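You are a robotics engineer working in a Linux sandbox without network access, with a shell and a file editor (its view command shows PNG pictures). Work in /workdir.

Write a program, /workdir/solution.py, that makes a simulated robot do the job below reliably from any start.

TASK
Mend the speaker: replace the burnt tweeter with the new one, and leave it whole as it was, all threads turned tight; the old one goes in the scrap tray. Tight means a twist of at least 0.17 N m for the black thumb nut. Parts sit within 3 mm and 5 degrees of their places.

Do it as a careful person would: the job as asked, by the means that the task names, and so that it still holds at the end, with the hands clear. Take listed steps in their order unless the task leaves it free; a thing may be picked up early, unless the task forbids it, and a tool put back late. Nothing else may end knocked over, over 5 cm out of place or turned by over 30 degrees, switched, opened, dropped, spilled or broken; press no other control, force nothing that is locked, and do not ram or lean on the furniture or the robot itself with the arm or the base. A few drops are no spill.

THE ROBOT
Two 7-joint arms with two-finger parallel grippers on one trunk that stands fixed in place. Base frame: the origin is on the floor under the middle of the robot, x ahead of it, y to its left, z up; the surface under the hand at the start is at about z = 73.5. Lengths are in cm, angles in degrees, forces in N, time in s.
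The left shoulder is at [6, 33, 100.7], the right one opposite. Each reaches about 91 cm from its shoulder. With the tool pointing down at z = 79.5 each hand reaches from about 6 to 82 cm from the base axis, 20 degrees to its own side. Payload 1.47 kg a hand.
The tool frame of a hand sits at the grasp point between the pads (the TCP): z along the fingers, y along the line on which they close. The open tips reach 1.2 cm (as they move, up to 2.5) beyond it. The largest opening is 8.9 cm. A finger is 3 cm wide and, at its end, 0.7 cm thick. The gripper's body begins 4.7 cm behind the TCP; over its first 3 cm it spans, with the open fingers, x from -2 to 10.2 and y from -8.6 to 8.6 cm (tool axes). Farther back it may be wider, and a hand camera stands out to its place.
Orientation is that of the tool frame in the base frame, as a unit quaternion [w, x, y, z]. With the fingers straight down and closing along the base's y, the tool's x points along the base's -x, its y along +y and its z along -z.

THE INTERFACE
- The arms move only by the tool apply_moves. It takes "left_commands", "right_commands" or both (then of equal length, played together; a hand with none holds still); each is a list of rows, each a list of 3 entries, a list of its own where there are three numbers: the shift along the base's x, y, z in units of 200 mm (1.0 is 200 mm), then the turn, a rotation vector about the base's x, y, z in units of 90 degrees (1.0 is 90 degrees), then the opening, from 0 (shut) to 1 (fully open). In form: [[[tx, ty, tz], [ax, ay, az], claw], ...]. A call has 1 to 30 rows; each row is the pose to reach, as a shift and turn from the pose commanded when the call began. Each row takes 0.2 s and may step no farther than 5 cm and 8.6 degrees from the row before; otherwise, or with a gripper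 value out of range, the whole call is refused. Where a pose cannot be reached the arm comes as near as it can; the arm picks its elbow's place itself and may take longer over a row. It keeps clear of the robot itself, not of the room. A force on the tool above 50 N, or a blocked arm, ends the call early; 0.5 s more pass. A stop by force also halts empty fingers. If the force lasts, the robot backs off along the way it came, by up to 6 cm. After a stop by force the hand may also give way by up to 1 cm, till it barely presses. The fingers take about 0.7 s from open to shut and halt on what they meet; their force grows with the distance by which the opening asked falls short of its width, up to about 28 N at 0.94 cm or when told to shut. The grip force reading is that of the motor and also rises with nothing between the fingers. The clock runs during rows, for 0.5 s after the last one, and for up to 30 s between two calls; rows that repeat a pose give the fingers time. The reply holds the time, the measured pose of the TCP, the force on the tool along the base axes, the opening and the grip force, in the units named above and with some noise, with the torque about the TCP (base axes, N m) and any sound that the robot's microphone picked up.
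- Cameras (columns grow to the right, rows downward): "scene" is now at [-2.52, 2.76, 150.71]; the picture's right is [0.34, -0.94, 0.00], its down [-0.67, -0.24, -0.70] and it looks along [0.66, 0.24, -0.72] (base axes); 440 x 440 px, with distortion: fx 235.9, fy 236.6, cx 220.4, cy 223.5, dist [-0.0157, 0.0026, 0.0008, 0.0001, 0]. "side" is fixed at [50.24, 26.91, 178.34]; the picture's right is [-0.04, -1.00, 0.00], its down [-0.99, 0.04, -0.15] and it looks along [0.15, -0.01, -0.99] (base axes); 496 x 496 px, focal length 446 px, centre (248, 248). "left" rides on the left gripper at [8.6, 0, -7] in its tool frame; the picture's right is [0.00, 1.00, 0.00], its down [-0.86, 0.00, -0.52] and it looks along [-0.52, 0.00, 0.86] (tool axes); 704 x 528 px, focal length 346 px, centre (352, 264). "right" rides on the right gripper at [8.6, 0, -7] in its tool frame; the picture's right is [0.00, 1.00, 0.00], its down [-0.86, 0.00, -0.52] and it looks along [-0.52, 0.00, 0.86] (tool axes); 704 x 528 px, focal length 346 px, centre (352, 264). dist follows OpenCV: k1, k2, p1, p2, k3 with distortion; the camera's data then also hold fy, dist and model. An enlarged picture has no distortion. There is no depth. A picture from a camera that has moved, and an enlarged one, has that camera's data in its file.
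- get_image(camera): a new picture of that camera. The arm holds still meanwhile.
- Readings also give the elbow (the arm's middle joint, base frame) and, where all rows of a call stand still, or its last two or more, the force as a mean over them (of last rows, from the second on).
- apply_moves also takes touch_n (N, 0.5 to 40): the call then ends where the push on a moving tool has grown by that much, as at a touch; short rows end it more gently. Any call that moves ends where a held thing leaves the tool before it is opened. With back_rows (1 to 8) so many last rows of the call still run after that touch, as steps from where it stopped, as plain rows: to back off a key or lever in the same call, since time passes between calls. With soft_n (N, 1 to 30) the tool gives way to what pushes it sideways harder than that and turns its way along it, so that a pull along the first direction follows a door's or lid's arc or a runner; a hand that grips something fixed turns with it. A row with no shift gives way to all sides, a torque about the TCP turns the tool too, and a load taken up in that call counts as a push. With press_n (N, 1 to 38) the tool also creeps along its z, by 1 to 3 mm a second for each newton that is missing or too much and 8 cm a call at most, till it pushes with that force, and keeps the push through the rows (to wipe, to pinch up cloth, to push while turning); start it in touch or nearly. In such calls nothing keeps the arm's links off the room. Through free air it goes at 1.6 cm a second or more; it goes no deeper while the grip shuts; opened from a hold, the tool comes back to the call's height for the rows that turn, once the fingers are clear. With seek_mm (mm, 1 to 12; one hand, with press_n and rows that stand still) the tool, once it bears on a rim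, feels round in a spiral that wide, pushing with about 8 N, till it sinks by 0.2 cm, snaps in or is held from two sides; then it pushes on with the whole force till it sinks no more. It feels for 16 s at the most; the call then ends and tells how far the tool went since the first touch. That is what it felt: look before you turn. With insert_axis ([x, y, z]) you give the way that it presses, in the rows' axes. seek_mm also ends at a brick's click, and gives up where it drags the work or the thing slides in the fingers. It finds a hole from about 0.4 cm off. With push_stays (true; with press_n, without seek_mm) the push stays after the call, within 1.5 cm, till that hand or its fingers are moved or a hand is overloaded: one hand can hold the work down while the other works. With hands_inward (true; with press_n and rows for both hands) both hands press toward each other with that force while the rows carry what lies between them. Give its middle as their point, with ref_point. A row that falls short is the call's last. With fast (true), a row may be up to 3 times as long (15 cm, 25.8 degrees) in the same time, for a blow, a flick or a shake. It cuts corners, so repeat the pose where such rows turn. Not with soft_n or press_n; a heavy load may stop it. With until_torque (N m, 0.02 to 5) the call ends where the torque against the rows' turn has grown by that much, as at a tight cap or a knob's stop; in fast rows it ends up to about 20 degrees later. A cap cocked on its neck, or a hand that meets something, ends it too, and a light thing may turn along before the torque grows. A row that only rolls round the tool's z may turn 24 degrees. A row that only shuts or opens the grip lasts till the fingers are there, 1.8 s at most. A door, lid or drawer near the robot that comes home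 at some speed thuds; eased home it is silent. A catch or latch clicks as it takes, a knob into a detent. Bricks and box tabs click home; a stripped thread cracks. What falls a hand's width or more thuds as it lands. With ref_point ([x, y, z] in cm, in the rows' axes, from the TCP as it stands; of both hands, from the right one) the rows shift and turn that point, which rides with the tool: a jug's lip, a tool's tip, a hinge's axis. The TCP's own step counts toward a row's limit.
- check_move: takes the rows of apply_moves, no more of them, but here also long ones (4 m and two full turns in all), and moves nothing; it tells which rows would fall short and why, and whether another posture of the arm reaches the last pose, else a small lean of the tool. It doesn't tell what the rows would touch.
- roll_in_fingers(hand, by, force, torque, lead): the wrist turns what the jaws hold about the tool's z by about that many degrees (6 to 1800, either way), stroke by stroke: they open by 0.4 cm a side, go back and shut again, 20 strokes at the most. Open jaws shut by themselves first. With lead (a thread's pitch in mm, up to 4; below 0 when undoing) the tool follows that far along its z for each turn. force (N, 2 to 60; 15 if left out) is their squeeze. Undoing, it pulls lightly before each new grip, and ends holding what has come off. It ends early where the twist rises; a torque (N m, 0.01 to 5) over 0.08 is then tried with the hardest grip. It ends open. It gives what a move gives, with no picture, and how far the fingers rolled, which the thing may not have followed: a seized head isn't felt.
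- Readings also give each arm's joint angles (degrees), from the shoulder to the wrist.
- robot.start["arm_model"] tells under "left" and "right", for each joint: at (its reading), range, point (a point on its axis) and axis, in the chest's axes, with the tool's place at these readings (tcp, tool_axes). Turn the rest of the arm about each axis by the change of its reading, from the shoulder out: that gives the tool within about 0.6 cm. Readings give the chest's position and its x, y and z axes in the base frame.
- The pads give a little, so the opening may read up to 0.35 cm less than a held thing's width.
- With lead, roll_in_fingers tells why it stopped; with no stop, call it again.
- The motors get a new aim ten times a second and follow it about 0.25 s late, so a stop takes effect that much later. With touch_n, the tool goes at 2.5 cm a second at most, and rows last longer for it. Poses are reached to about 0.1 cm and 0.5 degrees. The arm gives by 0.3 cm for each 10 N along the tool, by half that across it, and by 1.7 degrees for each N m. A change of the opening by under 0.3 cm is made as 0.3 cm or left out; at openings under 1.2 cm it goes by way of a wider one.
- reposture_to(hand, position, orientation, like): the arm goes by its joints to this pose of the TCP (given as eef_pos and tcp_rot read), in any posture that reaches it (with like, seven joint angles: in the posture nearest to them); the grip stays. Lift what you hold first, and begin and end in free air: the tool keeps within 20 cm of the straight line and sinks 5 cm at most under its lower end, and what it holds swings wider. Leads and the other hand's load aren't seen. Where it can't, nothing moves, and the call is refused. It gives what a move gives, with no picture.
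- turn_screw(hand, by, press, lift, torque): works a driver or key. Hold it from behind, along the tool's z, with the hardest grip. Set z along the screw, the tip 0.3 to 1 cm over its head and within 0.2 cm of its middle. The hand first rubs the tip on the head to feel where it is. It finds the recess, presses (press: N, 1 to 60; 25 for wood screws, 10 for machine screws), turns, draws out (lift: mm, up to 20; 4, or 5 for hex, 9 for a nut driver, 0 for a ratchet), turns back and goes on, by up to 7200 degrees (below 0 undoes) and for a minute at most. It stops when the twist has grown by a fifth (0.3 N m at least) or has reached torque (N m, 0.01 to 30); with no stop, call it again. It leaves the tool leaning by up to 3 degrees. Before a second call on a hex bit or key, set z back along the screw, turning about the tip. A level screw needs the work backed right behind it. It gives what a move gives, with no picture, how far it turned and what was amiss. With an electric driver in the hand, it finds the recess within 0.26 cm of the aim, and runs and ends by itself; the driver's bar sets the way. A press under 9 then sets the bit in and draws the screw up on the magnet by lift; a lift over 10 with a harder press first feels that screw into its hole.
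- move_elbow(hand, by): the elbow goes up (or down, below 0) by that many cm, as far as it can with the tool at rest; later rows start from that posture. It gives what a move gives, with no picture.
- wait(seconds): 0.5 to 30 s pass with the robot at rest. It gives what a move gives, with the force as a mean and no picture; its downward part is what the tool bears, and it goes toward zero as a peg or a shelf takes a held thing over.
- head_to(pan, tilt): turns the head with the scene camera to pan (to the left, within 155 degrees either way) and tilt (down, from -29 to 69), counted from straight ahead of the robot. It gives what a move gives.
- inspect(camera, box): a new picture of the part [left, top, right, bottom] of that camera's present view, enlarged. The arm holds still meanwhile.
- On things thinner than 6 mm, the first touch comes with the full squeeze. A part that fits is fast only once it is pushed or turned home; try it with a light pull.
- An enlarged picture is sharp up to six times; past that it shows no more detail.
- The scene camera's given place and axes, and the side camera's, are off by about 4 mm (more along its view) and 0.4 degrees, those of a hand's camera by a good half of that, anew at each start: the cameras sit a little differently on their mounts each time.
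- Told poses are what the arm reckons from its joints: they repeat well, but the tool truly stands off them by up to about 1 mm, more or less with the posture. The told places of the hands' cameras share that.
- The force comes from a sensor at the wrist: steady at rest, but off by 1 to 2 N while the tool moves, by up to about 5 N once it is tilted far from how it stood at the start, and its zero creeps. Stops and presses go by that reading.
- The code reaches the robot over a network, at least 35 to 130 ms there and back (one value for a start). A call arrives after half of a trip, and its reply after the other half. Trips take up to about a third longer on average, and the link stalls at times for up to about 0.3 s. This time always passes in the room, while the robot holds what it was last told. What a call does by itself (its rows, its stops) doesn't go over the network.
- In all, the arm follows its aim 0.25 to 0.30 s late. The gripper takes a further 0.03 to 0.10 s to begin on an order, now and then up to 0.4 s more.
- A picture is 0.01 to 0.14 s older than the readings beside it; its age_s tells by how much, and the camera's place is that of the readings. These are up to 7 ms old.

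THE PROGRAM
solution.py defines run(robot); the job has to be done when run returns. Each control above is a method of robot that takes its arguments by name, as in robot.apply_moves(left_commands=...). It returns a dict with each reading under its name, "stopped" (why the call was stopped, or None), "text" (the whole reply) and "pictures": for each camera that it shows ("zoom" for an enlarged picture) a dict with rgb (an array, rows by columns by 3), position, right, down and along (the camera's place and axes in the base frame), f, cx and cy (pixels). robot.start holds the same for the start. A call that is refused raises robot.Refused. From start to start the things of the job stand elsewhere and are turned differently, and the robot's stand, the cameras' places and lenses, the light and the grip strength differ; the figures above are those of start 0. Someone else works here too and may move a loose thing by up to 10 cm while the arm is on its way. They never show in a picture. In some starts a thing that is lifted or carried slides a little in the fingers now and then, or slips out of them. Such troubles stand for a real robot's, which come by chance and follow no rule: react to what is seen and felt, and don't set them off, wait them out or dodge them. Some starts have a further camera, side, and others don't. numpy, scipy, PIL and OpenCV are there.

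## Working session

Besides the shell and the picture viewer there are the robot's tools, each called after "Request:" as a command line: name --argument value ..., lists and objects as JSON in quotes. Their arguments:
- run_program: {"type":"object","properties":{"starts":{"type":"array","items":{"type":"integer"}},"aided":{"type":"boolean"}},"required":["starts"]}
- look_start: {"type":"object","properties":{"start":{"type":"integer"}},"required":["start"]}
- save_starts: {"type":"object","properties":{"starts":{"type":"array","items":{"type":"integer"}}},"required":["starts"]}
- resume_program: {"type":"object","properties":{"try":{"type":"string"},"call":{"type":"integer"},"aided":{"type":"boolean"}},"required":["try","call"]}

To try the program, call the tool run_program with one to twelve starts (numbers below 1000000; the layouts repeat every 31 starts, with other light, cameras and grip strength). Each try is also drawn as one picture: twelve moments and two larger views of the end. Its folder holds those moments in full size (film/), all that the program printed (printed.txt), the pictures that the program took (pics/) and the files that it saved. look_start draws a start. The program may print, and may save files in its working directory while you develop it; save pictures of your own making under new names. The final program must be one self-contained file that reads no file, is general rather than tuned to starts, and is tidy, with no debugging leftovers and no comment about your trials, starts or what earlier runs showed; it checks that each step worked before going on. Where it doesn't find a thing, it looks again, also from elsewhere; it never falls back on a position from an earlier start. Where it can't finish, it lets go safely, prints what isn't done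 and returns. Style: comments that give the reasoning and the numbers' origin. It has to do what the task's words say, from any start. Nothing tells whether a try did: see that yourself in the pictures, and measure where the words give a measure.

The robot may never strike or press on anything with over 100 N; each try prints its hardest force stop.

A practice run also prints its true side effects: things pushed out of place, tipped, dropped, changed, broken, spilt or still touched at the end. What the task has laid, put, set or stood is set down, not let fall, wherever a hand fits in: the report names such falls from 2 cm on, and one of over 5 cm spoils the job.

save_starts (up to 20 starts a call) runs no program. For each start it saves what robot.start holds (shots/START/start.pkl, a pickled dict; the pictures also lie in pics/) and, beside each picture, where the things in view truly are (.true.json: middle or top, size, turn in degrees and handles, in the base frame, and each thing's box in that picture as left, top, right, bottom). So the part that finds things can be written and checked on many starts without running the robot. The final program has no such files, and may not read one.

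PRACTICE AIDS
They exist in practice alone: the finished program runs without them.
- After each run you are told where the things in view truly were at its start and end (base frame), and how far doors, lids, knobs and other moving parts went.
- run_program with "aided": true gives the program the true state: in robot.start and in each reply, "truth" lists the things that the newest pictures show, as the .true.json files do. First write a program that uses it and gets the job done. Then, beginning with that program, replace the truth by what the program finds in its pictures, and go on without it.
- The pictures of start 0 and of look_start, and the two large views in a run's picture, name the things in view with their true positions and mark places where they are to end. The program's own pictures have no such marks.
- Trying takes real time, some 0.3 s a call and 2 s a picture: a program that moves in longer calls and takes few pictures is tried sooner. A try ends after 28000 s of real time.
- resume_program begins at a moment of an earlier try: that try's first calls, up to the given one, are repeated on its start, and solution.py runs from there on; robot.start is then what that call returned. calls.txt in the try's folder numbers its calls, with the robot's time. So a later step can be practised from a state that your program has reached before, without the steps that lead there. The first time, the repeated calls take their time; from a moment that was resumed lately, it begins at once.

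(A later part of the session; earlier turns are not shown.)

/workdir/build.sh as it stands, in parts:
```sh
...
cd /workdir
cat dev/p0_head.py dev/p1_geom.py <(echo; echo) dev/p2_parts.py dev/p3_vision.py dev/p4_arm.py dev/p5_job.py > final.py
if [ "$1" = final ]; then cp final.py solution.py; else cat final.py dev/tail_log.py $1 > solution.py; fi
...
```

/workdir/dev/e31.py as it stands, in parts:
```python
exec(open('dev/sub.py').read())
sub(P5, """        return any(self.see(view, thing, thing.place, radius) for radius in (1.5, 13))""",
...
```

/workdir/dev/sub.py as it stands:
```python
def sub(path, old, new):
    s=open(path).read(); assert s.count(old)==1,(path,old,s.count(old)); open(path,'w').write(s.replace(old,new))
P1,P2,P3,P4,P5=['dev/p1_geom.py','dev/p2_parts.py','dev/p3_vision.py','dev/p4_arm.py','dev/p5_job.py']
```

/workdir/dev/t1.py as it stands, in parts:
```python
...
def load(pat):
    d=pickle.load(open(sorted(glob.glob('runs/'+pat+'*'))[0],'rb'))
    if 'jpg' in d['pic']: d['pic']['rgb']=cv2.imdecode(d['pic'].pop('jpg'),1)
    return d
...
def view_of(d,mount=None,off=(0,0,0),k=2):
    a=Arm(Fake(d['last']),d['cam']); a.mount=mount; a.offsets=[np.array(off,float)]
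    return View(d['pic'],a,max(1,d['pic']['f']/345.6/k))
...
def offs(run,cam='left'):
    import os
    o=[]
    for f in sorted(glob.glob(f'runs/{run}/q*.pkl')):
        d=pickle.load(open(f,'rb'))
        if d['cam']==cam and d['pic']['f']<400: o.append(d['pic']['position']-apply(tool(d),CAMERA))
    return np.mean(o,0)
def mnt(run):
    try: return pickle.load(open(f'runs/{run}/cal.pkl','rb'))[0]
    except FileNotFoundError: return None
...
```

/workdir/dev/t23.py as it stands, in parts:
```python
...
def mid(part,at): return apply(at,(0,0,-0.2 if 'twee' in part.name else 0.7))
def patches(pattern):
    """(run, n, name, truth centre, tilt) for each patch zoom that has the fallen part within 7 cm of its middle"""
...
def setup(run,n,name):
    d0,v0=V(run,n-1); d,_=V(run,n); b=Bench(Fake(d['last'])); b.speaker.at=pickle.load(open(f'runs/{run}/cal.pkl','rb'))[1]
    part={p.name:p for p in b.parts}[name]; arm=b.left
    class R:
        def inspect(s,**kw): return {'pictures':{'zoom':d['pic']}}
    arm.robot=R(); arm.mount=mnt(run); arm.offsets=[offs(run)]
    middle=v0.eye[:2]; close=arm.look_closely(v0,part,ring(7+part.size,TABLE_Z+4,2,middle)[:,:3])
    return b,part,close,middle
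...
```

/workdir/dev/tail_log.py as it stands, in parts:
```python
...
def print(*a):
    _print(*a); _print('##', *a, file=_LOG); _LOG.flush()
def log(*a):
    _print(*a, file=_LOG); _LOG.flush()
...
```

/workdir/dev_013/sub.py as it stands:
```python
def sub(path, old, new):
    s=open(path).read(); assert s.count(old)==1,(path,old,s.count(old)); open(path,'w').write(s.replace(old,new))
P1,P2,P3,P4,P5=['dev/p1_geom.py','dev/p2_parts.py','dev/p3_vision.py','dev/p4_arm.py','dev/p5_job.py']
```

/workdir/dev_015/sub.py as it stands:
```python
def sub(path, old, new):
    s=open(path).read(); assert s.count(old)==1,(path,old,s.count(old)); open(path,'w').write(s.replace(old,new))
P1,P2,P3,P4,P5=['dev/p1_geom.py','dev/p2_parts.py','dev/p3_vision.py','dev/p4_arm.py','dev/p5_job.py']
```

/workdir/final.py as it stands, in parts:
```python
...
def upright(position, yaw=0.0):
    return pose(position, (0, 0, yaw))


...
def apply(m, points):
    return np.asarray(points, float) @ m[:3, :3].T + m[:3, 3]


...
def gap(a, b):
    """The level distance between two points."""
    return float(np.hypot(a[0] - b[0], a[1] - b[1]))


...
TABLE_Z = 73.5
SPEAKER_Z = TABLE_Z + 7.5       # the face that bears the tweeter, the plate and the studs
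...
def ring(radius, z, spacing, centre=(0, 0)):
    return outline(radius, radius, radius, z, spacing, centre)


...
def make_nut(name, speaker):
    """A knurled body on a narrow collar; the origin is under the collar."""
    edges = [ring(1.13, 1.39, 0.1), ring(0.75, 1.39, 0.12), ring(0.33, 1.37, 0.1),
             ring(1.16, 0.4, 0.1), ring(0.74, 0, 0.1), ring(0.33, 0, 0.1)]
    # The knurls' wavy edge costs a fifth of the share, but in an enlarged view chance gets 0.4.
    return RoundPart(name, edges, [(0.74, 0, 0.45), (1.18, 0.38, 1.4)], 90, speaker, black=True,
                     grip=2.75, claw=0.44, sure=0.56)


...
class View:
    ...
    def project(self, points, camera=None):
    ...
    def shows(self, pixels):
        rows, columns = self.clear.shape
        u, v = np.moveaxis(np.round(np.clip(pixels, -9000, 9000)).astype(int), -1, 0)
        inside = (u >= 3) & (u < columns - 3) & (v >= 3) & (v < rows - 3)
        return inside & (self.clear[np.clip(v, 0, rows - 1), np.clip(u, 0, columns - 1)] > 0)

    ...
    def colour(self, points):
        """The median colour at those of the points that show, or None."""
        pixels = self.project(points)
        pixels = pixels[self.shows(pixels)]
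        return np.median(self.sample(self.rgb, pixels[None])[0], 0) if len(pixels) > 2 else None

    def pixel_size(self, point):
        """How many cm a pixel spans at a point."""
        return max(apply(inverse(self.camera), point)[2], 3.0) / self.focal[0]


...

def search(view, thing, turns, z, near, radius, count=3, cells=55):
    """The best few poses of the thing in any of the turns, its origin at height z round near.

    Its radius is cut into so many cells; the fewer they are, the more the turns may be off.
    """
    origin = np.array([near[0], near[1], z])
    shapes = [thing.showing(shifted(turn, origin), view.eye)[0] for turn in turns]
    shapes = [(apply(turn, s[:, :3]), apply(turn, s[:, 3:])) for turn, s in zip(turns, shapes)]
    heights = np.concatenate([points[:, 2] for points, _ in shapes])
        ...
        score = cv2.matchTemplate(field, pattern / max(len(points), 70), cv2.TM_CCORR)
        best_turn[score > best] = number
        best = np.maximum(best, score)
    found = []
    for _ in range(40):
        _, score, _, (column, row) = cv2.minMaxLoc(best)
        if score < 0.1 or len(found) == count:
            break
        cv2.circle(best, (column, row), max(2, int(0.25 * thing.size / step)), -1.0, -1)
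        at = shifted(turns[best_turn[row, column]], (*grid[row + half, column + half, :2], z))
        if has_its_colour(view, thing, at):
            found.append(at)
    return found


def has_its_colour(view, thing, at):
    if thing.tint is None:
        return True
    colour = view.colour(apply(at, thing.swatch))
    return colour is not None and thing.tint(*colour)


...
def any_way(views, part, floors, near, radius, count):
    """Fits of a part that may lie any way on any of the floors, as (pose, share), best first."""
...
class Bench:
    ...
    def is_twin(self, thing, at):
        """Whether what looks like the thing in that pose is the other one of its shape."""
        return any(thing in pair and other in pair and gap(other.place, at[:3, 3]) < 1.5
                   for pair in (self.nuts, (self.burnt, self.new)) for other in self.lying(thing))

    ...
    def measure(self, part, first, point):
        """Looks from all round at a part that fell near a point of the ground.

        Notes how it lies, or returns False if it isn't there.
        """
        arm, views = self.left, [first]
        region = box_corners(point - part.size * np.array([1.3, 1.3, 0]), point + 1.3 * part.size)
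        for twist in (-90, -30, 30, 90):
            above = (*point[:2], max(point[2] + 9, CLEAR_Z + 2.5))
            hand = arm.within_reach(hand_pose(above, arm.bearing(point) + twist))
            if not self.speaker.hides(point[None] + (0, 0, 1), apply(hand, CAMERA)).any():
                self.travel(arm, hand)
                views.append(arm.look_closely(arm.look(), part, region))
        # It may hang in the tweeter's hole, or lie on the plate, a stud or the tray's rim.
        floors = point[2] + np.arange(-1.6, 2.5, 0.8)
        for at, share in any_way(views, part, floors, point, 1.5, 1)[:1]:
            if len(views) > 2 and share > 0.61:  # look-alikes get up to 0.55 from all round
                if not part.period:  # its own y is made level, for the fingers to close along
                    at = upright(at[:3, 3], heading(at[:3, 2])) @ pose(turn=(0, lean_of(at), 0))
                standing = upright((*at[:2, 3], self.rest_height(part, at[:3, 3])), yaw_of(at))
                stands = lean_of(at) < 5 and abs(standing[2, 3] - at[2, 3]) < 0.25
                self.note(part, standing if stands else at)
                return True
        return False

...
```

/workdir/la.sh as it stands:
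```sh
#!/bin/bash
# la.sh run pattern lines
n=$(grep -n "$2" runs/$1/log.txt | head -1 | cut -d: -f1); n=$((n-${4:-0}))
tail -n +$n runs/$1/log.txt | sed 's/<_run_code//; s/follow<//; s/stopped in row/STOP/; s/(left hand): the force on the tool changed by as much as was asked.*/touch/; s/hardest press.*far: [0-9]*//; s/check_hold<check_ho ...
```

```bash
cd /workdir && ./la.sh 020_start12 "doesn't come free" 24 22 210; echo; grep -n "measure \|Trouble\|SLIP" runs/020_start19/log.txt | cut -c1-200 | head -40
```

```text
678 t1344.1 move<travel<measure<measure l [76.07, 29.38, 89.96] f-92.9 l0.0 F [0.0, 0.0, -0.4] T -0.03 w 1.48 g 0.0
679 get_image look<measure<measure<find_fallen<hunt<approach
680 inspect look_closely<measure<measure<find_fallen<hunt<approach
681 t1346.8 move<travel<measure<measure l [75.99, 29.43, 89.97] f-33.2 l0.3 F [0.2, 0.0, -0.5] T -0.02 w 1.48 g 0.0
682 get_image look<measure<measure<find_fallen<hunt<approach
683 inspect look_closely<measure<measure<find_fallen<hunt<approach
684 t1349.4 move<travel<measure<measure l [76.07, 29.37, 89.97] f26.9 l0.1 F [0.3, -0.3, -0.1] T -0.02 w 1.48 g 0.0
685 get_image look<measure<measure<find_fallen<hunt<approach
686 inspect look_closely<measure<measure<find_fallen<hunt<approach
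687 t1352.0 move<travel<measure<measure l [76.1, 29.36, 89.92] f87.1 l0.2 F [-0.1, -0.6, -0.3] T -0.03 w 1.48 g 0.0
688 get_image look<measure<measure<find_fallen<hunt<approach
689 inspect look_closely<measure<measure<find_fallen<hunt<approach
    any_way 5 [([75.7, 27.6, 82.4], 1, 0.77), ([75.7, 27.7, 84.1], 174, 0.6), ([77.4, 28.8, 84.0], 98, 0.38), ([75.7, 27.6, 83.1], 168, 0.41)]
    measure near nut True [75.7  27.63 82.42] 0.5 TRUE [([21.4, 3.8, 5.8], 75.0, 90), ([75.7, 27.7, 83.1], 44.0, 0)]
690 t1367.9 set_claw<approach<pick_up<pick_up<fetch l [76.1, 29.36, 89.92] f87.1 l0.2 F [-0.1, -0.2, -0.2] T -0.02 w 3.89 g 0.0
691 t1370.7 move<travel<approach<pick_up l [75.68, 27.57, 91.12] f10.7 l0.5 F [0.0, -0.2, -0.2] T -0.02 w 3.89 g 0.1
692 t1371.8 move<close_on<pick_up<pick_up l [75.6, 27.6, 88.15] f10.8 l0.5 F [-0.2, 0.0, 0.1] T -0.03 w 3.89 g 0.0
693 t1373.9 close_on<pick_up<pick_up<fetch l [75.68, 27.59, 85.16] f10.8 l0.5 F [0.2, -0.5, 0.2] T -0.03 w 3.89 g 0.1
694 t1375.1 set_claw<close_on<pick_up<pick_up<fetch l [75.68, 27.62, 85.18] f10.8 l0.4 F [0.6, 0.1, 0.0] T -0.07 w 2.41 g 28.1
695 t1376.4 pick_up<pick_up<fetch<start_nut l [75.56, 27.65, 85.2] f10.8 l0.5 F [-6.0, 0.4, -0.4] T -0.01 w 2.41 g 28.2 STOP 4 touch
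696 t1377.5 pick_up<pick_up<fetch<start_nut l [75.58, 27.65, 85.2] f10.8 l0.6 F [-10.0, 1.3, -0.4] T -0.06 w 2.41 g 27.6
697 t1378.9 set_claw<release<pick_up<pick_up<fetch l [75.6, 27.66, 85.24] f10.8 l0.5 F [0.0, -0.1, -0.3] T -0.02 w 3.89 g 0.1
## Trouble: the near nut doesn't come free.
698 t1381.5 back_off l [75.86, 27.6, 89.15] f11.0 l0.6 F [0.0, 0.2, 0.1] T -0.03 w 3.89 g 0.0

29:## Done: measure the speaker.
83:SLIP 66 near nut lift 0
88:## Trouble: the near nut slipped out of the fingers.
96:76 t158.0 move<travel<measure<measure l [64.61, 15.08, 89.88] f-106.8 l0.0 F [-0.2, 0.2, -0.1] T -0.01 w 1.48 g 0.1
99:79 t160.6 move<travel<measure<measure l [64.65, 15.03, 90.02] f-47.2 l0.1 F [-0.2, 0.1, 0.0] T -0.01 w 1.48 g 0.1
102:82 t163.3 move<travel<measure<measure l [64.63, 15.06, 90.02] f12.9 l0.3 F [-0.1, 0.1, -0.2] T -0.01 w 1.48 g 0.0
105:85 t165.9 move<travel<measure<measure l [64.61, 15.03, 89.99] f73.1 l0.3 F [-0.2, 0.3, -0.3] T -0.01 w 1.48 g 0.1
109:    measure near nut False [60.31 15.17 85.68] 0.0 TRUE [([60.0, 16.7, 83.6], -165.0, 90), ([69.4, 15.6, 83.1], -85.0, 0)]
116:92 t200.1 move<travel<measure<measure l [58.63, 36.25, 87.73] f-86.3 l0.2 F [-0.4, -0.1, -0.1] T -0.01 w 1.48 g 0.0
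119:95 t202.7 move<travel<measure<measure l [58.7, 36.31, 87.81] f-26.5 l0.2 F [-0.1, 0.0, -0.3] T -0.01 w 1.48 g 0.1
122:98 t205.3 move<travel<measure<measure l [58.63, 36.23, 87.84] f33.7 l0.3 F [-0.5, -0.1, -0.1] T -0.01 w 1.48 g 0.0
125:101 t207.9 move<travel<measure<measure l [58.62, 36.24, 87.8] f93.4 l0.1 F [-0.3, 0.3, -0.3] T -0.01 w 1.48 g 0.0
129:    measure near nut False [60.31 15.17 85.68] 0.0 TRUE [([60.0, 16.7, 83.6], -165.0, 90), ([69.4, 15.6, 83.1], -85.0, 0)]
130:104 t228.9 move<travel<measure<measure l [60.48, 33.64, 87.75] f-81.6 l0.2 F [0.1, 0.5, -0.1] T 0.01 w 1.48 g 0.1
131:105 t229.9 move<travel<measure<measure l [60.67, 33.5, 87.78] f-89.4 l0.2 F [-0.4, 0.1, -0.2] T -0.01 w 1.48 g 0.2
134:108 t232.5 move<travel<measure<measure l [60.67, 33.5, 87.77] f-29.3 l0.1 F [-0.1, 0.1, -0.3] T -0.01 w 1.48 g 0.2
137:111 t235.1 move<travel<measure<measure l [60.63, 33.52, 87.81] f30.5 l0.1 F [-0.3, 0.0, -0.5] T -0.01 w 1.48 g 0.1
140:114 t237.7 move<travel<measure<measure l [60.63, 33.49, 87.78] f90.4 l0.1 F [-0.2, 0.1, -0.6] T -0.01 w 1.48 g 0.0
144:    measure near nut False [60.31 15.17 85.68] 0.0 TRUE [([60.0, 16.7, 83.6], -165.0, 90), ([69.4, 15.6, 83.1], -85.0, 0)]
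151:121 t267.5 move<travel<measure<measure l [64.52, 3.17, 89.98] f-116.9 l0.3 F [-0.1, 0.3, -0.2] T -0.01 w 1.48 g 0.1
154:124 t270.1 move<travel<measure<measure l [64.49, 3.12, 90.06] f-57.0 l0.1 F [-0.1, 0.2, -0.2] T 0.0 w 1.48 g 0.1
157:127 t272.7 move<travel<measure<measure l [64.5, 3.2, 90.02] f2.7 l0.3 F [0.1, 0.1, -0.2] T 0.0 w 1.48 g 0.0
160:130 t275.3 move<travel<measure<measure l [64.51, 3.2, 90.04] f62.7 l0.3 F [0.1, 0.2, -0.3] T -0.01 w 1.48 g 0.1
164:    measure near nut False [60.31 15.17 85.68] 0.0 TRUE [([60.0, 16.7, 83.6], -165.0, 90), ([69.4, 15.6, 83.1], -85.0, 0)]
165:133 t291.6 move<travel<measure<measure l [61.97, 5.06, 90.07] f-108.6 l0.3 F [0.0, 0.3, -0.2] T -0.01 w 1.48 g 0.1
166:134 t292.6 move<travel<measure<measure l [61.83, 5.14, 90.02] f-116.2 l0.3 F [0.2, 0.5, -0.3] T -0.01 w 1.48 g 0.0
169:137 t295.2 move<travel<measure<measure l [61.86, 5.08, 90.0] f-56.6 l0.1 F [0.0, 0.3, -0.1] T -0.01 w 1.48 g 0.1
172:140 t297.9 move<travel<measure<measure l [61.81, 5.09, 90.02] f3.3 l0.3 F [0.2, 0.5, -0.2] T -0.01 w 1.48 g 0.0
175:143 t300.5 move<travel<measure<measure l [61.85, 5.13, 89.97] f63.5 l0.0 F [0.2, 0.5, 0.0] T -0.01 w 1.48 g 0.0
179:    measure near nut False [60.31 15.17 85.68] 0.0 TRUE [([60.0, 16.7, 83.6], -165.0, 90), ([69.4, 15.6, 83.1], -85.0, 0)]
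180:146 t318.2 move<travel<measure<measure l [68.11, 7.4, 90.05] f-112.7 l0.0 F [0.3, 0.5, -0.3] T -0.01 w 1.48 g 0.2
181:147 t319.0 move<travel<measure<measure l [68.11, 7.4, 89.98] f-112.5 l0.0 F [0.1, 0.2, -0.4] T -0.01 w 1.48 g 0.0
184:150 t321.6 move<travel<measure<measure l [68.07, 7.43, 90.04] f-52.2 l0.1 F [-0.3, 0.5, -0.4] T -0.01 w 1.48 g 0.1
187:153 t324.2 move<travel<measure<measure l [68.06, 7.39, 90.02] f7.6 l0.2 F [0.0, 0.2, -0.2] T -0.01 w 1.48 g 0.0
190:156 t326.9 move<travel<measure<measure l [68.04, 7.41, 90.0] f67.6 l0.3 F [-0.1, 0.3, -0.3] T -0.01 w 1.48 g 0.1
194:    measure near nut False [60.31 15.17 85.68] 0.0 TRUE [([60.0, 16.7, 83.6], -165.0, 90), ([69.4, 15.6, 83.1], -85.0, 0)]
212:169 t392.2 move<travel<measure<measure l [66.84, 21.79, 87.76] f19.5 l0.3 F [-0.2, 0.6, -0.3] T -0.01 w 1.48 g 0.1
215:172 t394.9 move<travel<measure<measure l [66.82, 21.69, 87.76] f79.4 l0.3 F [-0.2, 0.3, -0.6] T -0.01 w 1.48 g 0.1
219:    measure near nut False [60.31 15.17 85.68] 0.0 TRUE [([60.0, 16.7, 83.6], -165.0, 90), ([69.4, 15.6, 83.1], -85.0, 0)]
226:179 t416.8 move<travel<measure<measure l [67.02, 3.07, 90.02] f-116.1 l0.2 F [-0.1, 0.4, -0.4] T -0.01 w 1.48 g 0.1
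```

```bash
cd /workdir && grep -n "measure \|Trouble\|SLIP" runs/020_start6/log.txt | cut -c1-200 | head -40
```

```text
42:## Done: measure the speaker.
256:SLIP 199 new tweeter lift 0
261:## Trouble: the new tweeter slipped out of the fingers.
270:210 t386.0 move<travel<measure<measure l [57.43, 0.23, 87.81] f-122.7 l0.3 F [0.3, 0.5, 0.3] T 0.01 w 1.48 g 0.0
273:213 t388.6 move<travel<measure<measure l [57.39, 0.34, 87.83] f-62.7 l0.3 F [0.4, 0.7, 0.2] T 0.03 w 1.48 g 0.1
276:216 t391.3 move<travel<measure<measure l [57.41, 0.34, 87.78] f-2.5 l0.1 F [0.3, 0.6, 0.2] T 0.01 w 1.48 g 0.1
279:219 t393.9 move<travel<measure<measure l [57.42, 0.3, 87.79] f57.5 l0.1 F [0.4, 0.6, 0.4] T 0.01 w 1.48 g 0.1
283:    measure new tweeter True [57.45  0.3  75.62] 66.9 TRUE [([57.5, 0.4, 75.6], 130.0, 68)]
307:242 t460.8 move<travel<measure<measure l [54.11, -3.59, 87.85] f-127.2 l0.2 F [0.3, 0.9, 0.0] T 0.01 w 6.4 g 0.1
310:245 t463.5 move<travel<measure<measure l [54.08, -3.49, 87.81] f-67.3 l0.1 F [0.4, 1.0, 0.1] T 0.01 w 6.4 g 0.0
313:248 t466.1 move<travel<measure<measure l [54.08, -3.49, 87.78] f-7.3 l0.4 F [0.3, 0.9, 0.1] T 0.01 w 6.4 g 0.0
316:251 t468.8 move<travel<measure<measure l [54.08, -3.46, 87.82] f52.8 l0.1 F [0.3, 0.9, 0.1] T 0.0 w 6.4 g 0.0
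320:    measure new tweeter True [54.03 -3.51 75.3 ] 0.0 TRUE [([54.0, -3.5, 75.1], 28.0, 0)]
430:SLIP 336 far nut hover 0
435:## Trouble: the far nut slipped out of the fingers.
443:346 t618.1 move<travel<measure<measure l [71.15, 27.62, 89.88] f-94.5 l0.0 F [0.0, 1.4, 0.0] T 0.0 w 1.48 g 0.0
446:349 t620.8 move<travel<measure<measure l [71.13, 27.56, 89.99] f-34.8 l0.2 F [0.1, 1.1, -0.1] T 0.02 w 1.48 g 0.0
449:352 t623.5 move<travel<measure<measure l [71.17, 27.54, 90.02] f25.1 l0.3 F [0.1, 1.0, 0.0] T 0.01 w 1.48 g 0.1
452:355 t626.1 move<travel<measure<measure l [71.13, 27.52, 90.09] f85.2 l0.3 F [0.3, 1.1, 0.1] T 0.0 w 1.48 g 0.1
456:    measure far nut False [75.27 28.5  86.12] 0.1 TRUE [([66.0, 56.5, 74.2], 65.0, 0), ([82.4, 36.4, 74.2], -178.0, 180)]
457:358 t646.6 move<travel<measure<measure l [70.07, 27.25, 90.02] f-87.2 l0.2 F [0.2, 1.2, 0.0] T 0.0 w 1.48 g 0.1
458:359 t647.6 move<travel<measure<measure l [70.04, 27.24, 90.0] f-94.9 l0.2 F [0.2, 1.1, 0.1] T 0.01 w 1.48 g 0.1
461:362 t650.2 move<travel<measure<measure l [69.98, 27.26, 90.0] f-34.9 l0.1 F [0.2, 1.0, 0.1] T 0.01 w 1.48 g 0.1
464:365 t652.9 move<travel<measure<measure l [70.04, 27.22, 90.06] f24.8 l0.0 F [0.2, 1.0, 0.2] T 0.0 w 1.48 g 0.0
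467:368 t655.6 move<travel<measure<measure l [70.04, 27.22, 89.97] f84.7 l0.4 F [0.2, 1.1, 0.1] T 0.0 w 1.48 g 0.0
471:    measure far nut False [75.27 28.5  86.12] 0.1 TRUE [([66.0, 56.5, 74.2], 65.0, 0), ([82.4, 36.4, 74.2], -178.0, 180)]
478:375 t689.3 move<travel<measure<measure l [76.64, 36.11, 87.73] f-87.3 l0.1 F [0.4, 1.3, 0.2] T 0.02 w 1.48 g 0.0
481:378 t692.0 move<travel<measure<measure l [76.7, 36.1, 87.82] f-27.3 l0.1 F [0.3, 1.1, -0.1] T 0.01 w 1.48 g 0.0
484:381 t694.6 move<travel<measure<measure l [76.62, 36.13, 87.82] f32.4 l0.1 F [0.2, 1.4, 0.2] T 0.01 w 1.48 g 0.1
487:384 t697.3 move<travel<measure<measure l [76.61, 36.15, 87.79] f92.4 l0.2 F [0.2, 1.3, 0.1] T 0.01 w 1.48 g 0.1
491:    measure far nut True [82.39 36.46 74.94] 179.3 TRUE [([66.0, 56.5, 74.2], 65.0, 0), ([82.4, 36.4, 74.2], -178.0, 180)]
518:408 t766.3 move<travel<measure<measure l [57.95, 34.1, 87.86] f-88.7 l0.2 F [0.1, 1.1, -0.1] T 0.01 w 3.96 g 0.0
521:411 t769.0 move<travel<measure<measure l [57.78, 34.15, 87.82] f-28.7 l0.0 F [0.4, 1.4, -0.2] T 0.01 w 3.96 g 0.0
524:414 t771.6 move<travel<measure<measure l [57.89, 34.19, 87.74] f31.4 l0.3 F [0.3, 1.3, -0.2] T 0.01 w 3.96 g 0.0
527:417 t774.2 move<travel<measure<measure l [57.87, 34.18, 87.78] f91.2 l0.2 F [0.3, 1.2, -0.1] T 0.0 w 3.96 g 0.0
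531:    measure far nut True [57.93 34.16 74.92] 179.7 TRUE [([66.0, 56.5, 74.2], 65.0, 0), ([57.9, 34.1, 74.2], 161.0, 180)]
558:441 t842.8 move<travel<measure<measure l [57.37, 34.05, 87.8] f-88.9 l0.1 F [0.0, 1.3, -0.2] T 0.0 w 3.96 g 0.0
561:444 t845.5 move<travel<measure<measure l [57.3, 33.97, 87.76] f-29.2 l0.2 F [0.2, 1.3, -0.3] T 0.01 w 3.96 g 0.0
564:447 t848.1 move<travel<measure<measure l [57.31, 34.02, 87.79] f31.1 l0.3 F [0.1, 1.3, -0.4] T 0.01 w 3.96 g 0.0
567:450 t850.8 move<travel<measure<measure l [57.32, 33.99, 87.8] f91.3 l0.2 F [0.1, 1.2, -0.4] T 0.01 w 3.96 g 0.0
```

```bash
cd /workdir && sed -n '88,96p;108,115p' runs/020_start19/log.txt | cut -c1-220; grep -n "measure near nut True" -B26 runs/020_start19/log.txt | grep -v "get_image\|move<" | cut -c1-220 | head -20; cat dev/t22.py; cat dev/t24.py
```

```text
## Trouble: the near nut slipped out of the fingers.
71 t142.9 set_claw<back_off l [60.31, 15.17, 88.44] f101.4 l0.2 F [-0.3, 0.0, 0.1] T -0.01 w 1.48 g 0.1
72 t144.1 move<rise<unfold<look_out l [60.25, 15.16, 94.04] f101.4 l0.2 F [0.1, 0.1, 0.0] T -0.01 w 1.48 g 0.0
73 t147.1 unfold<look_out<find_fallen<hunt<approach<pick_up l [54.92, 16.93, 96.04] f-18.4 l19.8 F [0.1, 0.1, 0.5] T -0.02 w 1.48 g 0.1 elbow [9.5, 32.2, 130.19] [30.4, -3.3, -12.1, 128.7, -1.4, 34.7, 0.9]
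74 get_image look<look_out<find_fallen<hunt<approach<pick_up
    see speaker 1.5 True [64.83 15.13 81.  ] 5.4 [0.98, 0.98, 0.96, 0.95]  TRUE [([64.9, 15.2, 81.7], -85.0, 0)]
75 inspect look_closely<find_fallen<hunt<approach<pick_up<pick_up
    any_way 1 [([64.6, 15.1, 84.3], 23, 0.79), ([64.1, 15.1, 84.1], 1, 0.79), ([64.6, 15.2, 84.2], 20, 0.78), ([64.6, 15.2, 84.2], 20, 0.78)]
76 t158.0 move<travel<measure<measure l [64.61, 15.08, 89.88] f-106.8 l0.0 F [-0.2, 0.2, -0.1] T -0.01 w 1.48 g 0.1
    any_way 5 [([65.2, 15.2, 81.2], 15, 0.54), ([64.6, 15.6, 80.8], 27, 0.49), ([64.7, 15.2, 81.0], 4, 0.47), ([64.5, 15.1, 82.6], 177, 0.47)]
    measure near nut False [60.31 15.17 85.68] 0.0 TRUE [([60.0, 16.7, 83.6], -165.0, 90), ([69.4, 15.6, 83.1], -85.0, 0)]
88 t181.2 move<rise<unfold<look_out l [64.59, 15.04, 94.0] f73.0 l0.3 F [-0.3, 0.2, -0.2] T -0.02 w 1.48 g 0.0
89 t183.5 unfold<look_out<find_fallen<hunt<approach<pick_up l [54.67, 27.76, 96.03] f-6.3 l20.0 F [-0.2, 0.1, -0.1] T -0.02 w 1.48 g 0.0 elbow [7.1, 33.01, 130.4] [7.6, -8.1, -1.4, 134.0, -0.5, 34.0, 0.3]
90 get_image look<look_out<find_fallen<hunt<approach<pick_up
    see speaker 1.5 True [64.83 15.14 81.  ] 5.4 [1.0, 1.0, 1.0, 1.0]  TRUE [([64.9, 15.2, 81.7], -85.0, 0)]
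91 inspect look_closely<find_fallen<hunt<approach<pick_up<pick_up
    any_way 1 [([58.7, 36.2, 73.7], 90, 0.72), ([60.6, 33.5, 72.4], 77, 0.68), ([61.0, 33.4, 72.8], 77, 0.68), ([65.7, 22.6, 81.9], 74, 0.69)]
800-612 t1395.7 unfold<make_way_for<look_out<hunt<approach<pick_up l [38.01, 29.73, 108.05] f-0.1 l10.0 F [-0.4, 0.4, 0.2] T -0.03 w 1.48 g 0.1 elbow [-8.39, 34.4, 126.7] [5.6, -39.2, 0.7, 134.9, -0.6, 74.3, 6.3]
801-613 t1397.3 unfold<look_out<hunt<approach<pick_up<pick_up r [58.37, -28.55, 99.97] f5.0 l19.8 F [0.5, -0.3, 1.2] T 0.0 w 8.88 g 0.1 elbow [9.3, -32.8, 130.31] [5.9, -3.8, -1.0, 122.5, 0.2, 41.5, -0.3]
803-    see speaker 1.5 True [64.68 15.09 81.  ] 5.4 [0.94, 0.94, 0.92, 0.92]  TRUE [([64.9, 15.2, 81.7], -85.0, 0)]
804-615 inspect look_closely<see<see<hunt<approach<pick_up
805-    see near nut 28.8 False [0.6, 0.6, 0.6, 0.6] [0.49] TRUE [([60.0, 16.7, 83.6], -165.0, 90), ([69.4, 15.6, 83.1], -85.0, 0)]
806-## Trouble: the near nut is nowhere to be seen.
807-616 t1400.6 unfold<make_way_for<look_out<find_fallen<hunt<approach r [37.98, -29.74, 107.97] f0.2 l10.2 F [1.0, -0.5, 0.5] T -0.02 w 8.88 g 0.0 elbow [-8.49, -34.3, 126.68] [5.4, -39.4, 0.8, 135.2, -0.5, 74.0, 5.9]
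808-617 t1402.2 unfold<look_out<find_fallen<hunt<approach<pick_up l [54.89, 16.89, 95.99] f-18.3 l19.7 F [-0.8, 0.4, -0.1] T -0.02 w 1.48 g 0.0 elbow [9.41, 31.79, 130.19] [15.2, -3.2, 3.0, 128.8, 0.4, 34.7, -0.4]
810-    see speaker 1.5 True [64.88 15.1  81.  ] 5.3 [0.98, 0.98, 0.97, 0.97]  TRUE [([64.9, 15.2, 81.7], -85.0, 0)]
811-619 inspect look_closely<find_fallen<hunt<approach<pick_up<pick_up
812-    any_way 1 [([60.1, 16.0, 83.5], 90, 0.92), ([64.1, 15.2, 84.2], 1, 0.79), ([64.6, 15.2, 84.2], 20, 0.8), ([64.1, 15.2, 84.2], 0, 0.79)]
815-622 inspect look_closely<measure<measure<find_fallen<hunt<approach
818-625 inspect look_closely<measure<measure<find_fallen<hunt<approach
821-628 inspect look_closely<measure<measure<find_fallen<hunt<approach
824-631 inspect look_closely<measure<measure<find_fallen<hunt<approach
825-    any_way 5 [([60.1, 15.9, 83.6], 90, 0.83), ([60.0, 16.0, 83.2], 91, 0.5), ([60.0, 16.4, 82.2], 25, 0.39), ([60.0, 16.7, 84.1], 170, 0.41)]
826:    measure near nut True [60.12 15.94 83.64] 90.3 TRUE [([60.0, 16.7, 83.6], -165.0, 90), ([69.4, 15.6, 83.1], -85.0, 0)]
--
840-    see scrap tray 13 False [0.37, 0.19, 0.14, 0.13]  TRUE [([66.0, 39.5, 74.7], -90.0, 0)]
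842-645 t1465.8 lower<set_down<set_aside<fetch l [54.39, 30.96, 78.54] f-2.4 l20.0 F [-0.6, 0.2, 0.0] T 0.01 w 2.37 g 27.7
exec(open('dev/t1.py').read())
ims=[]
for n in map(int,sys.argv[2:]):
    d,v=V(sys.argv[1],n,k=9); ims.append(cv2.copyMakeBorder(v.rgb.astype(np.uint8),0,704,0,704,0)[:704,:704])
sheet(ims,min(3,len(ims)))
exec(open("dev/t23.py").read().rsplit("\nif __name__",1)[0])
from multiprocessing import Pool
def trial(part,close,middle,cells,ystep,count,slack):
    fits=[]
    post=part.postures() if part.period else [[upright(STILL,y)@pose(turn=(0,l,0)) for y in range(0,360,ystep if l%180 else 360)] for l in (0,30,part.side_lean,180)]
    for turns,floor in itertools.product(post,[TABLE_Z + 0.2, TABLE_Z + 2.2, SPEAKER_Z, SPEAKER_Z + 1.6]):
        z=floor-part.corners(turns[0])[:,2].min()
        for at in search(close,part,turns,z,middle,8,count,cells):
            at=fit([close],part,at,ANY,slack)[0]; at,share,met=fit([close],part,at,ANY)
            fits.append((met**2/max(len(part.showing(at,close.eye)[0]),70),at,share))
    return sorted(fits,key=lambda f:-f[0])
def one(a):
    run,n,name,c,tilt=a; b,part,close,middle=setup(run,n,name); out=f'{run} {name} {tilt}:'
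    for var in eval(sys.argv[1]):
        t0=time.time(); f=trial(part,close,middle,*var); spots=[]
        for m,at,sh in f:
            p=close.project(mid(part,at))
            if all(np.linalg.norm(p-q)*close.pixel_size(c)>part.size for q,_ in spots): spots.append((p,sh))
        r=[i for i,(p,_) in enumerate(spots) if np.linalg.norm(p-close.project(c))*close.pixel_size(c)<0.5]
        out+=f" | {r[0]} {spots[r[0]][1]:.2f}" if r else " | - ----"
        out+=f" f{max([s for i,(p,s) in enumerate(spots) if i not in r],default=0):.2f} {time.time()-t0:.0f}s"
    return out
if __name__=='__main__':
    with Pool(2) as p:
        for o in p.imap(one,[x for x in patches('019_start*')+patches('018_start*') if x[4]<170]): print(o,flush=True)
```

```bash
cd /workdir && cat dev/t23.py | head -40; python dev/t22.py 020_start19 75 619 91
```

```text
exec(open('dev/t1.py').read())
import re,os
KEY={'face plate': 'aluminium face plate', 'near nut': 'black thumb nut', 'far nut': 'black thumb nut'}
def mid(part,at): return apply(at,(0,0,-0.2 if 'twee' in part.name else 0.7))
def patches(pattern):
    """(run, n, name, truth centre, tilt) for each patch zoom that has the fallen part within 7 cm of its middle"""
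    out=[]
    for f in sorted(glob.glob(f'runs/{pattern}/log.txt')):
        run=f.split('/')[1]; name=None; seen=[]
        for l in open(f):
            m=re.match(r'## Trouble: the (.*) slipped',l)
            if m: name=m[1]
            m=re.match(r'(\d+) inspect look_closely<find_fallen',l)
            if m:
                n=int(m[1]); d0=load(f'{run}/q{n-1:04d}'); p=d0['pic']['position']
                for t in d0['truth']:
                    if t['name']==KEY.get(name,name) and 'centre' in t and gap(t['centre'],p)<8.5 and t['tilt']>3:
                        k=(tuple(np.round(t['centre'])),tuple(np.round(p[:2]/3)))
                        if k not in seen: seen.append(k); out.append((run,n,name,np.array(t['centre']),t['tilt']))
    return out
def setup(run,n,name):
    d0,v0=V(run,n-1); d,_=V(run,n); b=Bench(Fake(d['last'])); b.speaker.at=pickle.load(open(f'runs/{run}/cal.pkl','rb'))[1]
    part={p.name:p for p in b.parts}[name]; arm=b.left
    class R:
        def inspect(s,**kw): return {'pictures':{'zoom':d['pic']}}
    arm.robot=R(); arm.mount=mnt(run); arm.offsets=[offs(run)]
    middle=v0.eye[:2]; close=arm.look_closely(v0,part,ring(7+part.size,TABLE_Z+4,2,middle)[:,:3])
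    return b,part,close,middle
def truepose(part,zs,c,tilt):
    m=(0,0,-0.2 if 'twee' in part.name else 0.7); best=None
    for yaw in range(0,360,10):
        t=upright(STILL,yaw)@pose(turn=(0,tilt,0)); r=fit(zs,part,shifted(t,c-apply(t,m)),SLIDE+ROCK,0.25)
        if best is None or r[2]>best[2]: best=r
    return best
if __name__=='__main__':
    ims=[]
    for run,n,name,c,tilt in patches('019_start*'):
        b,part,close,middle=setup(run,n,name); at,sh,met=truepose(part,[close],c,tilt)
        print(run,n,name,c,tilt,'px',round(close.pixel_size(c),3),'share',round(sh,2),round(met),len(part.showing(at,close.eye)[0]))
        ims.append(draw(close,part,at,300,25))
```

View /workdir/pics/a.png

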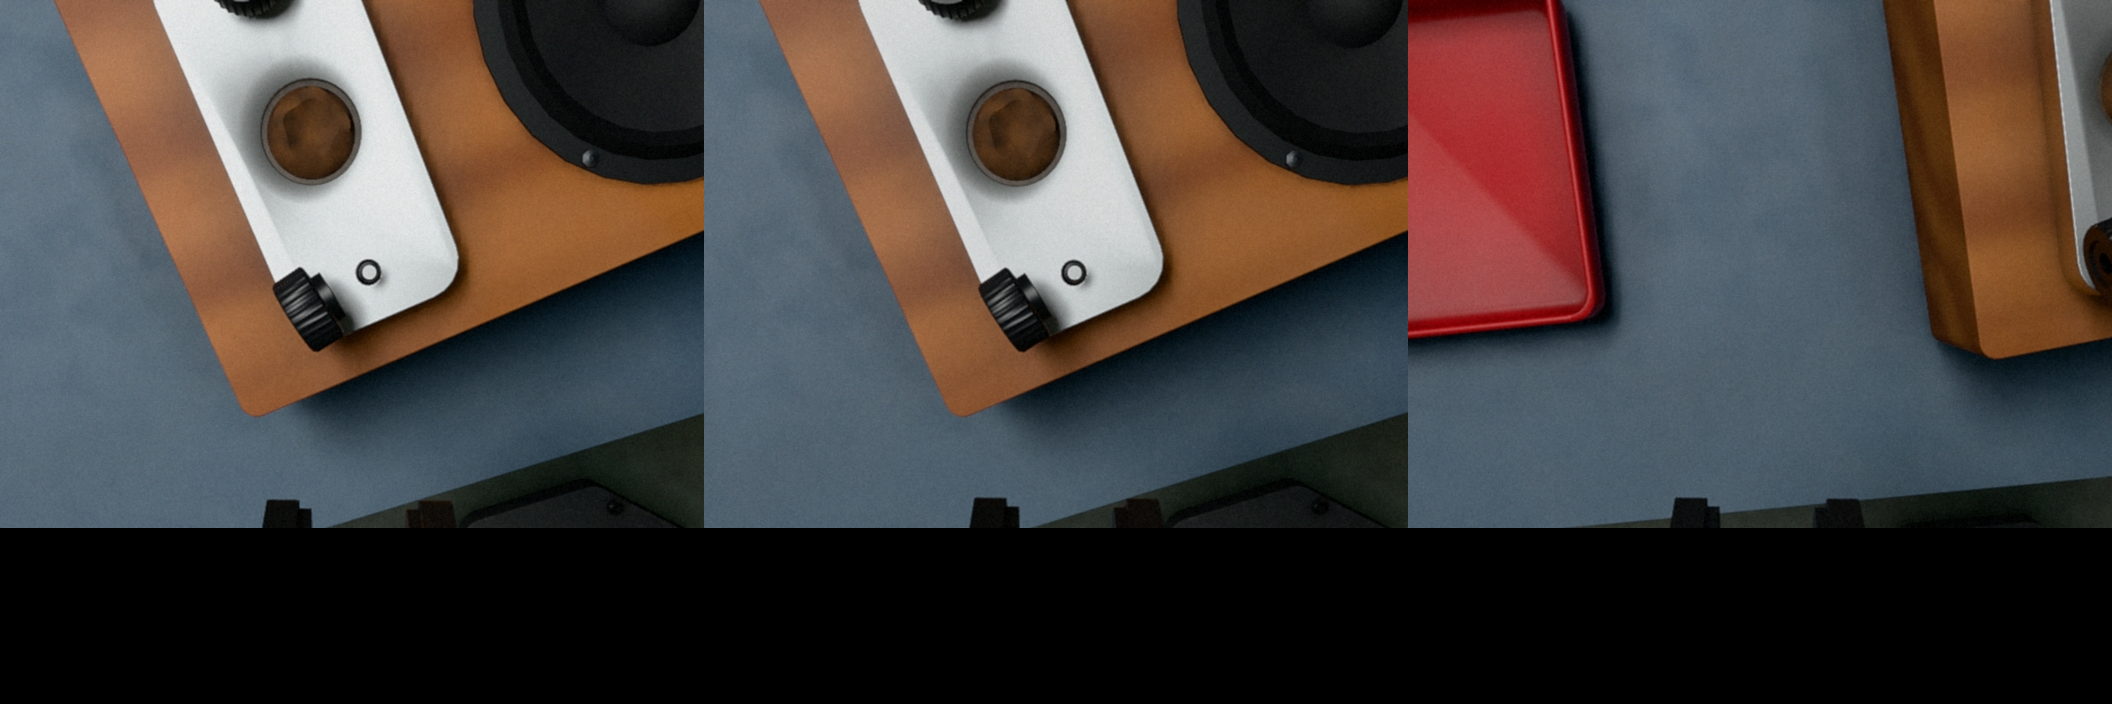

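```bash
cd /workdir && cat > dev/t32.py <<'EOF'
exec(open('dev/t1.py').read())
from multiprocessing import Pool
def one(run):
    out=[]
    for f in sorted(glob.glob(f'runs/{run}/q*.pkl')):
        n=int(f[-8:-4]); d=load(f'{run}/q{n:04d}')
        if d['pic']['f']<400 or d['cam']!='left': continue
        v=view_of(d,mnt(run),offs(run),2)
        for t in d['truth']:
            if t['name']=='black thumb nut' and 'centre' in t and t['tilt'] in (0,180):
                c=np.array(t['centre']); p=v.project(c)
                if v.shows(p[None]).all():
                    col=v.colour(apply(upright(c-(0,0,0.7 if t['tilt']==0 else 1.1)),ring(0.9,0.9,0.3)[:,:3]))
                    if col is not None: out.append((n,*np.round(col).astype(int).tolist()))
    return run,out
if __name__=='__main__':
    with Pool(2) as p:
        for run,out in p.imap(one,[r[5:] for r in sorted(glob.glob('runs/'+sys.argv[1]))]):
            if out: print(run,len(out),'bright',sorted(out,key=lambda o:-max(o[1:]))[:2],'red',sorted(out,key=lambda o:-(o[1]-o[3]))[:1],'blue',sorted(out,key=lambda o:(o[1]-o[3]))[:1],flush=True)
EOF
OMP_NUM_THREADS=1 timeout 560 python dev/t32.py '0[12][0569]_start*'
```

```text
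015_start1 45 bright [(157, 26, 27, 30), (84, 27, 28, 29)] red [(334, 6, 4, 2)] blue [(79, 5, 7, 12)]
015_start10 67 bright [(338, 27, 26, 26), (151, 24, 24, 25)] red [(400, 8, 5, 2)] blue [(151, 24, 24, 25)]
015_start11 15 bright [(327, 40, 38, 40), (157, 36, 33, 36)] red [(322, 7, 5, 3)] blue [(79, 11, 13, 15)]
015_start19 9 bright [(83, 18, 21, 22), (164, 15, 18, 21)] red [(71, 5, 6, 5)] blue [(149, 8, 11, 15)]
015_start22 15 bright [(93, 58, 56, 57), (31, 49, 48, 48)] red [(34, 6, 6, 4)] blue [(150, 7, 11, 13)]
015_start3 15 bright [(155, 20, 23, 30), (83, 28, 28, 29)] red [(296, 10, 7, 4)] blue [(155, 20, 23, 30)]
015_start30 18 bright [(144, 92, 94, 100), (93, 50, 53, 60)] red [(382, 5, 5, 6)] blue [(240, 19, 24, 33)]
015_start4 49 bright [(155, 23, 20, 21), (503, 23, 20, 21)] red [(24, 12, 9, 8)] blue [(260, 8, 7, 9)]
015_start5 16 bright [(93, 41, 47, 49), (31, 39, 44, 46)] red [(326, 5, 7, 6)] blue [(259, 12, 19, 22)]
015_start6 37 bright [(134, 92, 93, 96), (83, 35, 37, 39)] red [(372, 4, 3, 1)] blue [(230, 14, 16, 20)]
015_start7 14 bright [(79, 35, 37, 38), (316, 35, 36, 37)] red [(386, 4, 3, 1)] blue [(21, 29, 31, 32)]
015_start9 17 bright [(206, 127, 130, 133), (144, 71, 73, 75)] red [(402, 5, 3, 2)] blue [(206, 127, 130, 133)]
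016_start0 8 bright [(98, 71, 66, 62), (111, 36, 32, 30)] red [(98, 71, 66, 62)] blue [(104, 27, 23, 21)]
016_start1 16 bright [(202, 92, 91, 91), (176, 86, 86, 85)] red [(205, 69, 67, 67)] blue [(112, 15, 17, 18)]
016_start10 22 bright [(214, 108, 108, 107), (159, 91, 90, 89)] red [(194, 20, 12, 12)] blue [(107, 23, 22, 23)]
016_start12 12 bright [(170, 86, 89, 93), (107, 69, 71, 74)] red [(56, 13, 15, 17)] blue [(113, 15, 18, 22)]
016_start14 12 bright [(94, 76, 82, 88), (159, 77, 82, 87)] red [(162, 13, 14, 17)] blue [(94, 76, 82, 88)]
016_start15 17 bright [(163, 106, 102, 97), (188, 57, 53, 48)] red [(169, 26, 19, 14)] blue [(194, 9, 7, 5)]
016_start16 11 bright [(162, 76, 81, 88), (188, 69, 70, 78)] red [(191, 53, 11, 22)] blue [(194, 10, 14, 25)]
016_start2 12 bright [(169, 102, 100, 100), (104, 61, 61, 60)] red [(169, 102, 100, 100)] blue [(117, 30, 31, 32)]
016_start20 16 bright [(195, 227, 227, 227), (204, 180, 180, 178)] red [(120, 19, 15, 14)] blue [(117, 36, 36, 36)]
016_start3 18 bright [(196, 161, 155, 153), (180, 153, 81, 35)] red [(180, 153, 81, 35)] blue [(105, 117, 133, 149)]
016_start4 12 bright [(99, 88, 85, 85), (96, 80, 77, 76)] red [(96, 80, 77, 76)] blue [(168, 17, 15, 16)]
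016_start6 8 bright [(173, 77, 78, 80), (176, 35, 35, 37)] red [(53, 14, 14, 15)] blue [(179, 25, 26, 29)]
019_start12 48 bright [(593, 142, 145, 149), (446, 140, 144, 148)] red [(71, 1, 2, 1)] blue [(199, 55, 61, 65)]
019_start2 18 bright [(201, 47, 49, 49), (383, 39, 39, 39)] red [(133, 15, 14, 12)] blue [(207, 5, 13, 22)]
019_start3 22 bright [(352, 93, 90, 89), (349, 92, 88, 88)] red [(327, 9, 7, 4)] blue [(175, 6, 9, 15)]
019_start4 38 bright [(393, 130, 126, 125), (212, 96, 93, 94)] red [(393, 130, 126, 125)] blue [(489, 14, 14, 18)]
019_start6 38 bright [(140, 97, 98, 100), (1203, 87, 88, 91)] red [(877, 11, 4, 2)] blue [(147, 16, 17, 24)]
019_start7 41 bright [(187, 154, 155, 156), (188, 149, 150, 151)] red [(101, 6, 7, 4)] blue [(276, 35, 38, 41)]
020_start12 68 bright [(355, 126, 129, 134), (186, 101, 104, 108)] red [(1995, 21, 18, 20)] blue [(278, 11, 15, 21)]
020_start19 58 bright [(1069, 140, 82, 46), (1066, 128, 102, 82)] red [(1069, 140, 82, 46)] blue [(1027, 10, 16, 19)]
020_start5 21 bright [(176, 104, 109, 112), (173, 80, 85, 86)] red [(390, 5, 6, 5)] blue [(185, 8, 18, 24)]
020_start6 44 bright [(814, 132, 133, 136), (380, 116, 117, 120)] red [(792, 8, 6, 4)] blue [(84, 19, 18, 25)]
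020_start7 42 bright [(221, 144, 146, 147), (222, 145, 146, 147)] red [(101, 6, 6, 4)] blue [(167, 2, 11, 20)]
020_start9 19 bright [(245, 144, 147, 150), (293, 105, 109, 112)] red [(81, 3, 3, 2)] blue [(293, 105, 109, 112)]
```

```bash
cd /workdir && cat > dev/e32.py <<'EOF'
exec(open('dev/sub.py').read())
sub(P2, """                     grip=2.75, claw=0.44, sure=0.56)""", """                     grip=2.75, claw=0.44, sure=0.56, swatch=ring(0.8, 0.9, 0.3)[:, :3],
                     tint=lambda *colour: np.ptp(colour) < 50)  # where it shines, it is grey""")
sub(P5, """            if len(views) > 2 and share > 0.61:  # look-alikes get up to 0.55 from all round""",
"""            # Seen from all round, mere look-alikes get up to 0.56.
            if len(views) > 2 and share > 0.61 and not self.is_twin(part, at):""")
EOF
python dev/e32.py && ./build.sh dev/x_slip.py && cat > dev/t33.py <<'EOF'
exec(open("dev/t23.py").read().rsplit("\nif __name__",1)[0])
from multiprocessing import Pool
src=open('final.py').read(); S=src[src.index('def search('):src.index('def has_its_colour')]
def one(a):
    run,n,name,c,tilt=a; b,part,close,middle=setup(run,n,name); out=f'{run} {n} {name} {tilt}:'; tint=part.tint
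    for use,sup,count in eval(sys.argv[1]):
        exec(S.replace('0.25 * thing.size',f'{sup} * thing.size'),globals()); part.tint=tint if use or 'nut' not in name else None
        t0=time.time(); f=any_way([close],part,[TABLE_Z + 0.2, TABLE_Z + 2.2, SPEAKER_Z, SPEAKER_Z + 1.6],middle,8,count); spots=[]
        for at,sh in f:
            p=close.project(mid(part,at))
            if sh>0.58 and all(np.linalg.norm(p-q)*close.pixel_size(c)>part.size for q,_ in spots): spots.append((p,sh))
        r=[i for i,(p,_) in enumerate(spots) if np.linalg.norm(p-close.project(c))*close.pixel_size(c)<0.6]
        out+=f" | {r[0]} {spots[r[0]][1]:.2f}" if r else " | - ----"
        out+=f" n{len(spots)} {time.time()-t0:.0f}s"
    return out
if __name__=='__main__':
    cases=[x for x in patches('020_start*')+patches('019_start*')+patches('018_start*') if x[4]<170]
    cases+=[('020_start19',n,'near nut',np.array([60,16.7,83.6]),90) for n in [int(l.split()[0]) for l in open('runs/020_start19/log.txt') if 'inspect look_closely<find_fallen' in l] if gap(load(f'020_start19/q{n-1:04d}')['pic']['position'],(60,16.7))<5 and 75<n<700]
    with Pool(2) as p:
        for o in p.imap(one,cases): print(o,flush=True)
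EOF
OMP_NUM_THREADS=1 timeout 570 python dev/t33.py '[(0,.25,4),(1,.25,4),(1,.6,4)]'
```

```text
1683 solution.py
020_start12 141 far nut 90: | 0 0.74 n3 17s | 0 0.74 n1 17s | 0 0.74 n1 17s
020_start12 322 burnt tweeter 68: | 0 0.74 n1 13s | 0 0.74 n1 13s | 0 0.74 n1 13s
020_start19 75 near nut 90: | 0 0.90 n4 9s | 0 0.90 n2 9s | 0 0.90 n2 9s
020_start6 209 new tweeter 68: | 0 0.70 n1 9s | 0 0.70 n1 9s | 0 0.70 n1 7s
020_start6 440 far nut 90: | 0 0.80 n3 17s | 0 0.75 n4 16s | 0 0.75 n6 17s
020_start7 197 far nut 90: | 1 0.90 n3 16s | 1 0.91 n2 16s | 1 0.90 n3 15s
020_start7 287 face plate 25: | 0 0.98 n1 12s | 0 0.98 n1 14s | 0 0.98 n1 13s
020_start9 293 face plate 27: | 0 1.00 n1 13s | 0 1.00 n1 14s | 0 1.00 n1 12s
019_start12 252 burnt tweeter 68: | 0 0.74 n1 12s | 0 0.74 n1 12s | 0 0.74 n1 13s
019_start2 255 face plate 29: | 0 0.98 n1 13s | 0 0.98 n1 14s | 0 0.98 n1 14s
019_start4 179 far nut 90: | 0 0.96 n1 16s | 0 0.96 n1 16s | 0 0.95 n1 17s
019_start4 344 burnt tweeter 23: | 0 0.88 n1 6s | 0 0.88 n1 8s | 0 0.88 n1 8s
019_start4 369 burnt tweeter 68: | 0 0.85 n1 12s | 0 0.85 n1 13s | 0 0.85 n2 13s
019_start6 209 new tweeter 68: | 0 0.68 n1 9s | 0 0.68 n1 10s | 0 0.68 n1 7s
019_start6 476 near nut 90: | 0 0.83 n4 8s | 0 0.83 n2 9s | 0 0.83 n2 8s
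019_start7 197 far nut 90: | 1 0.76 n4 17s | 1 0.76 n3 16s | 1 0.76 n3 15s
018_start0 85 near nut 90: | 0 0.87 n2 16s | 0 0.87 n1 16s | 0 0.85 n1 17s
018_start1 211 new tweeter 27: | 0 0.65 n1 7s | 0 0.65 n1 7s | 0 0.65 n1 4s
018_start10 203 new tweeter 23: | 0 0.97 n1 8s | 0 0.97 n1 7s | 0 0.97 n1 5s
018_start10 275 far nut 18: | 0 0.91 n6 9s | 0 0.91 n6 8s | 0 0.91 n6 9s
018_start4 252 burnt tweeter 23: | 0 0.92 n2 8s | 0 0.92 n2 7s | 0 0.92 n2 8s
020_start19 264 near nut 90: | 0 0.87 n3 9s | 0 0.88 n3 9s | 0 0.88 n3 9s
020_start19 451 near nut 90: | 0 0.89 n4 9s | 0 0.89 n3 9s | 0 0.89 n3 8s
020_start19 619 near nut 90: | 0 0.92 n4 8s | 0 0.92 n2 8s | 0 0.92 n2 9s
```

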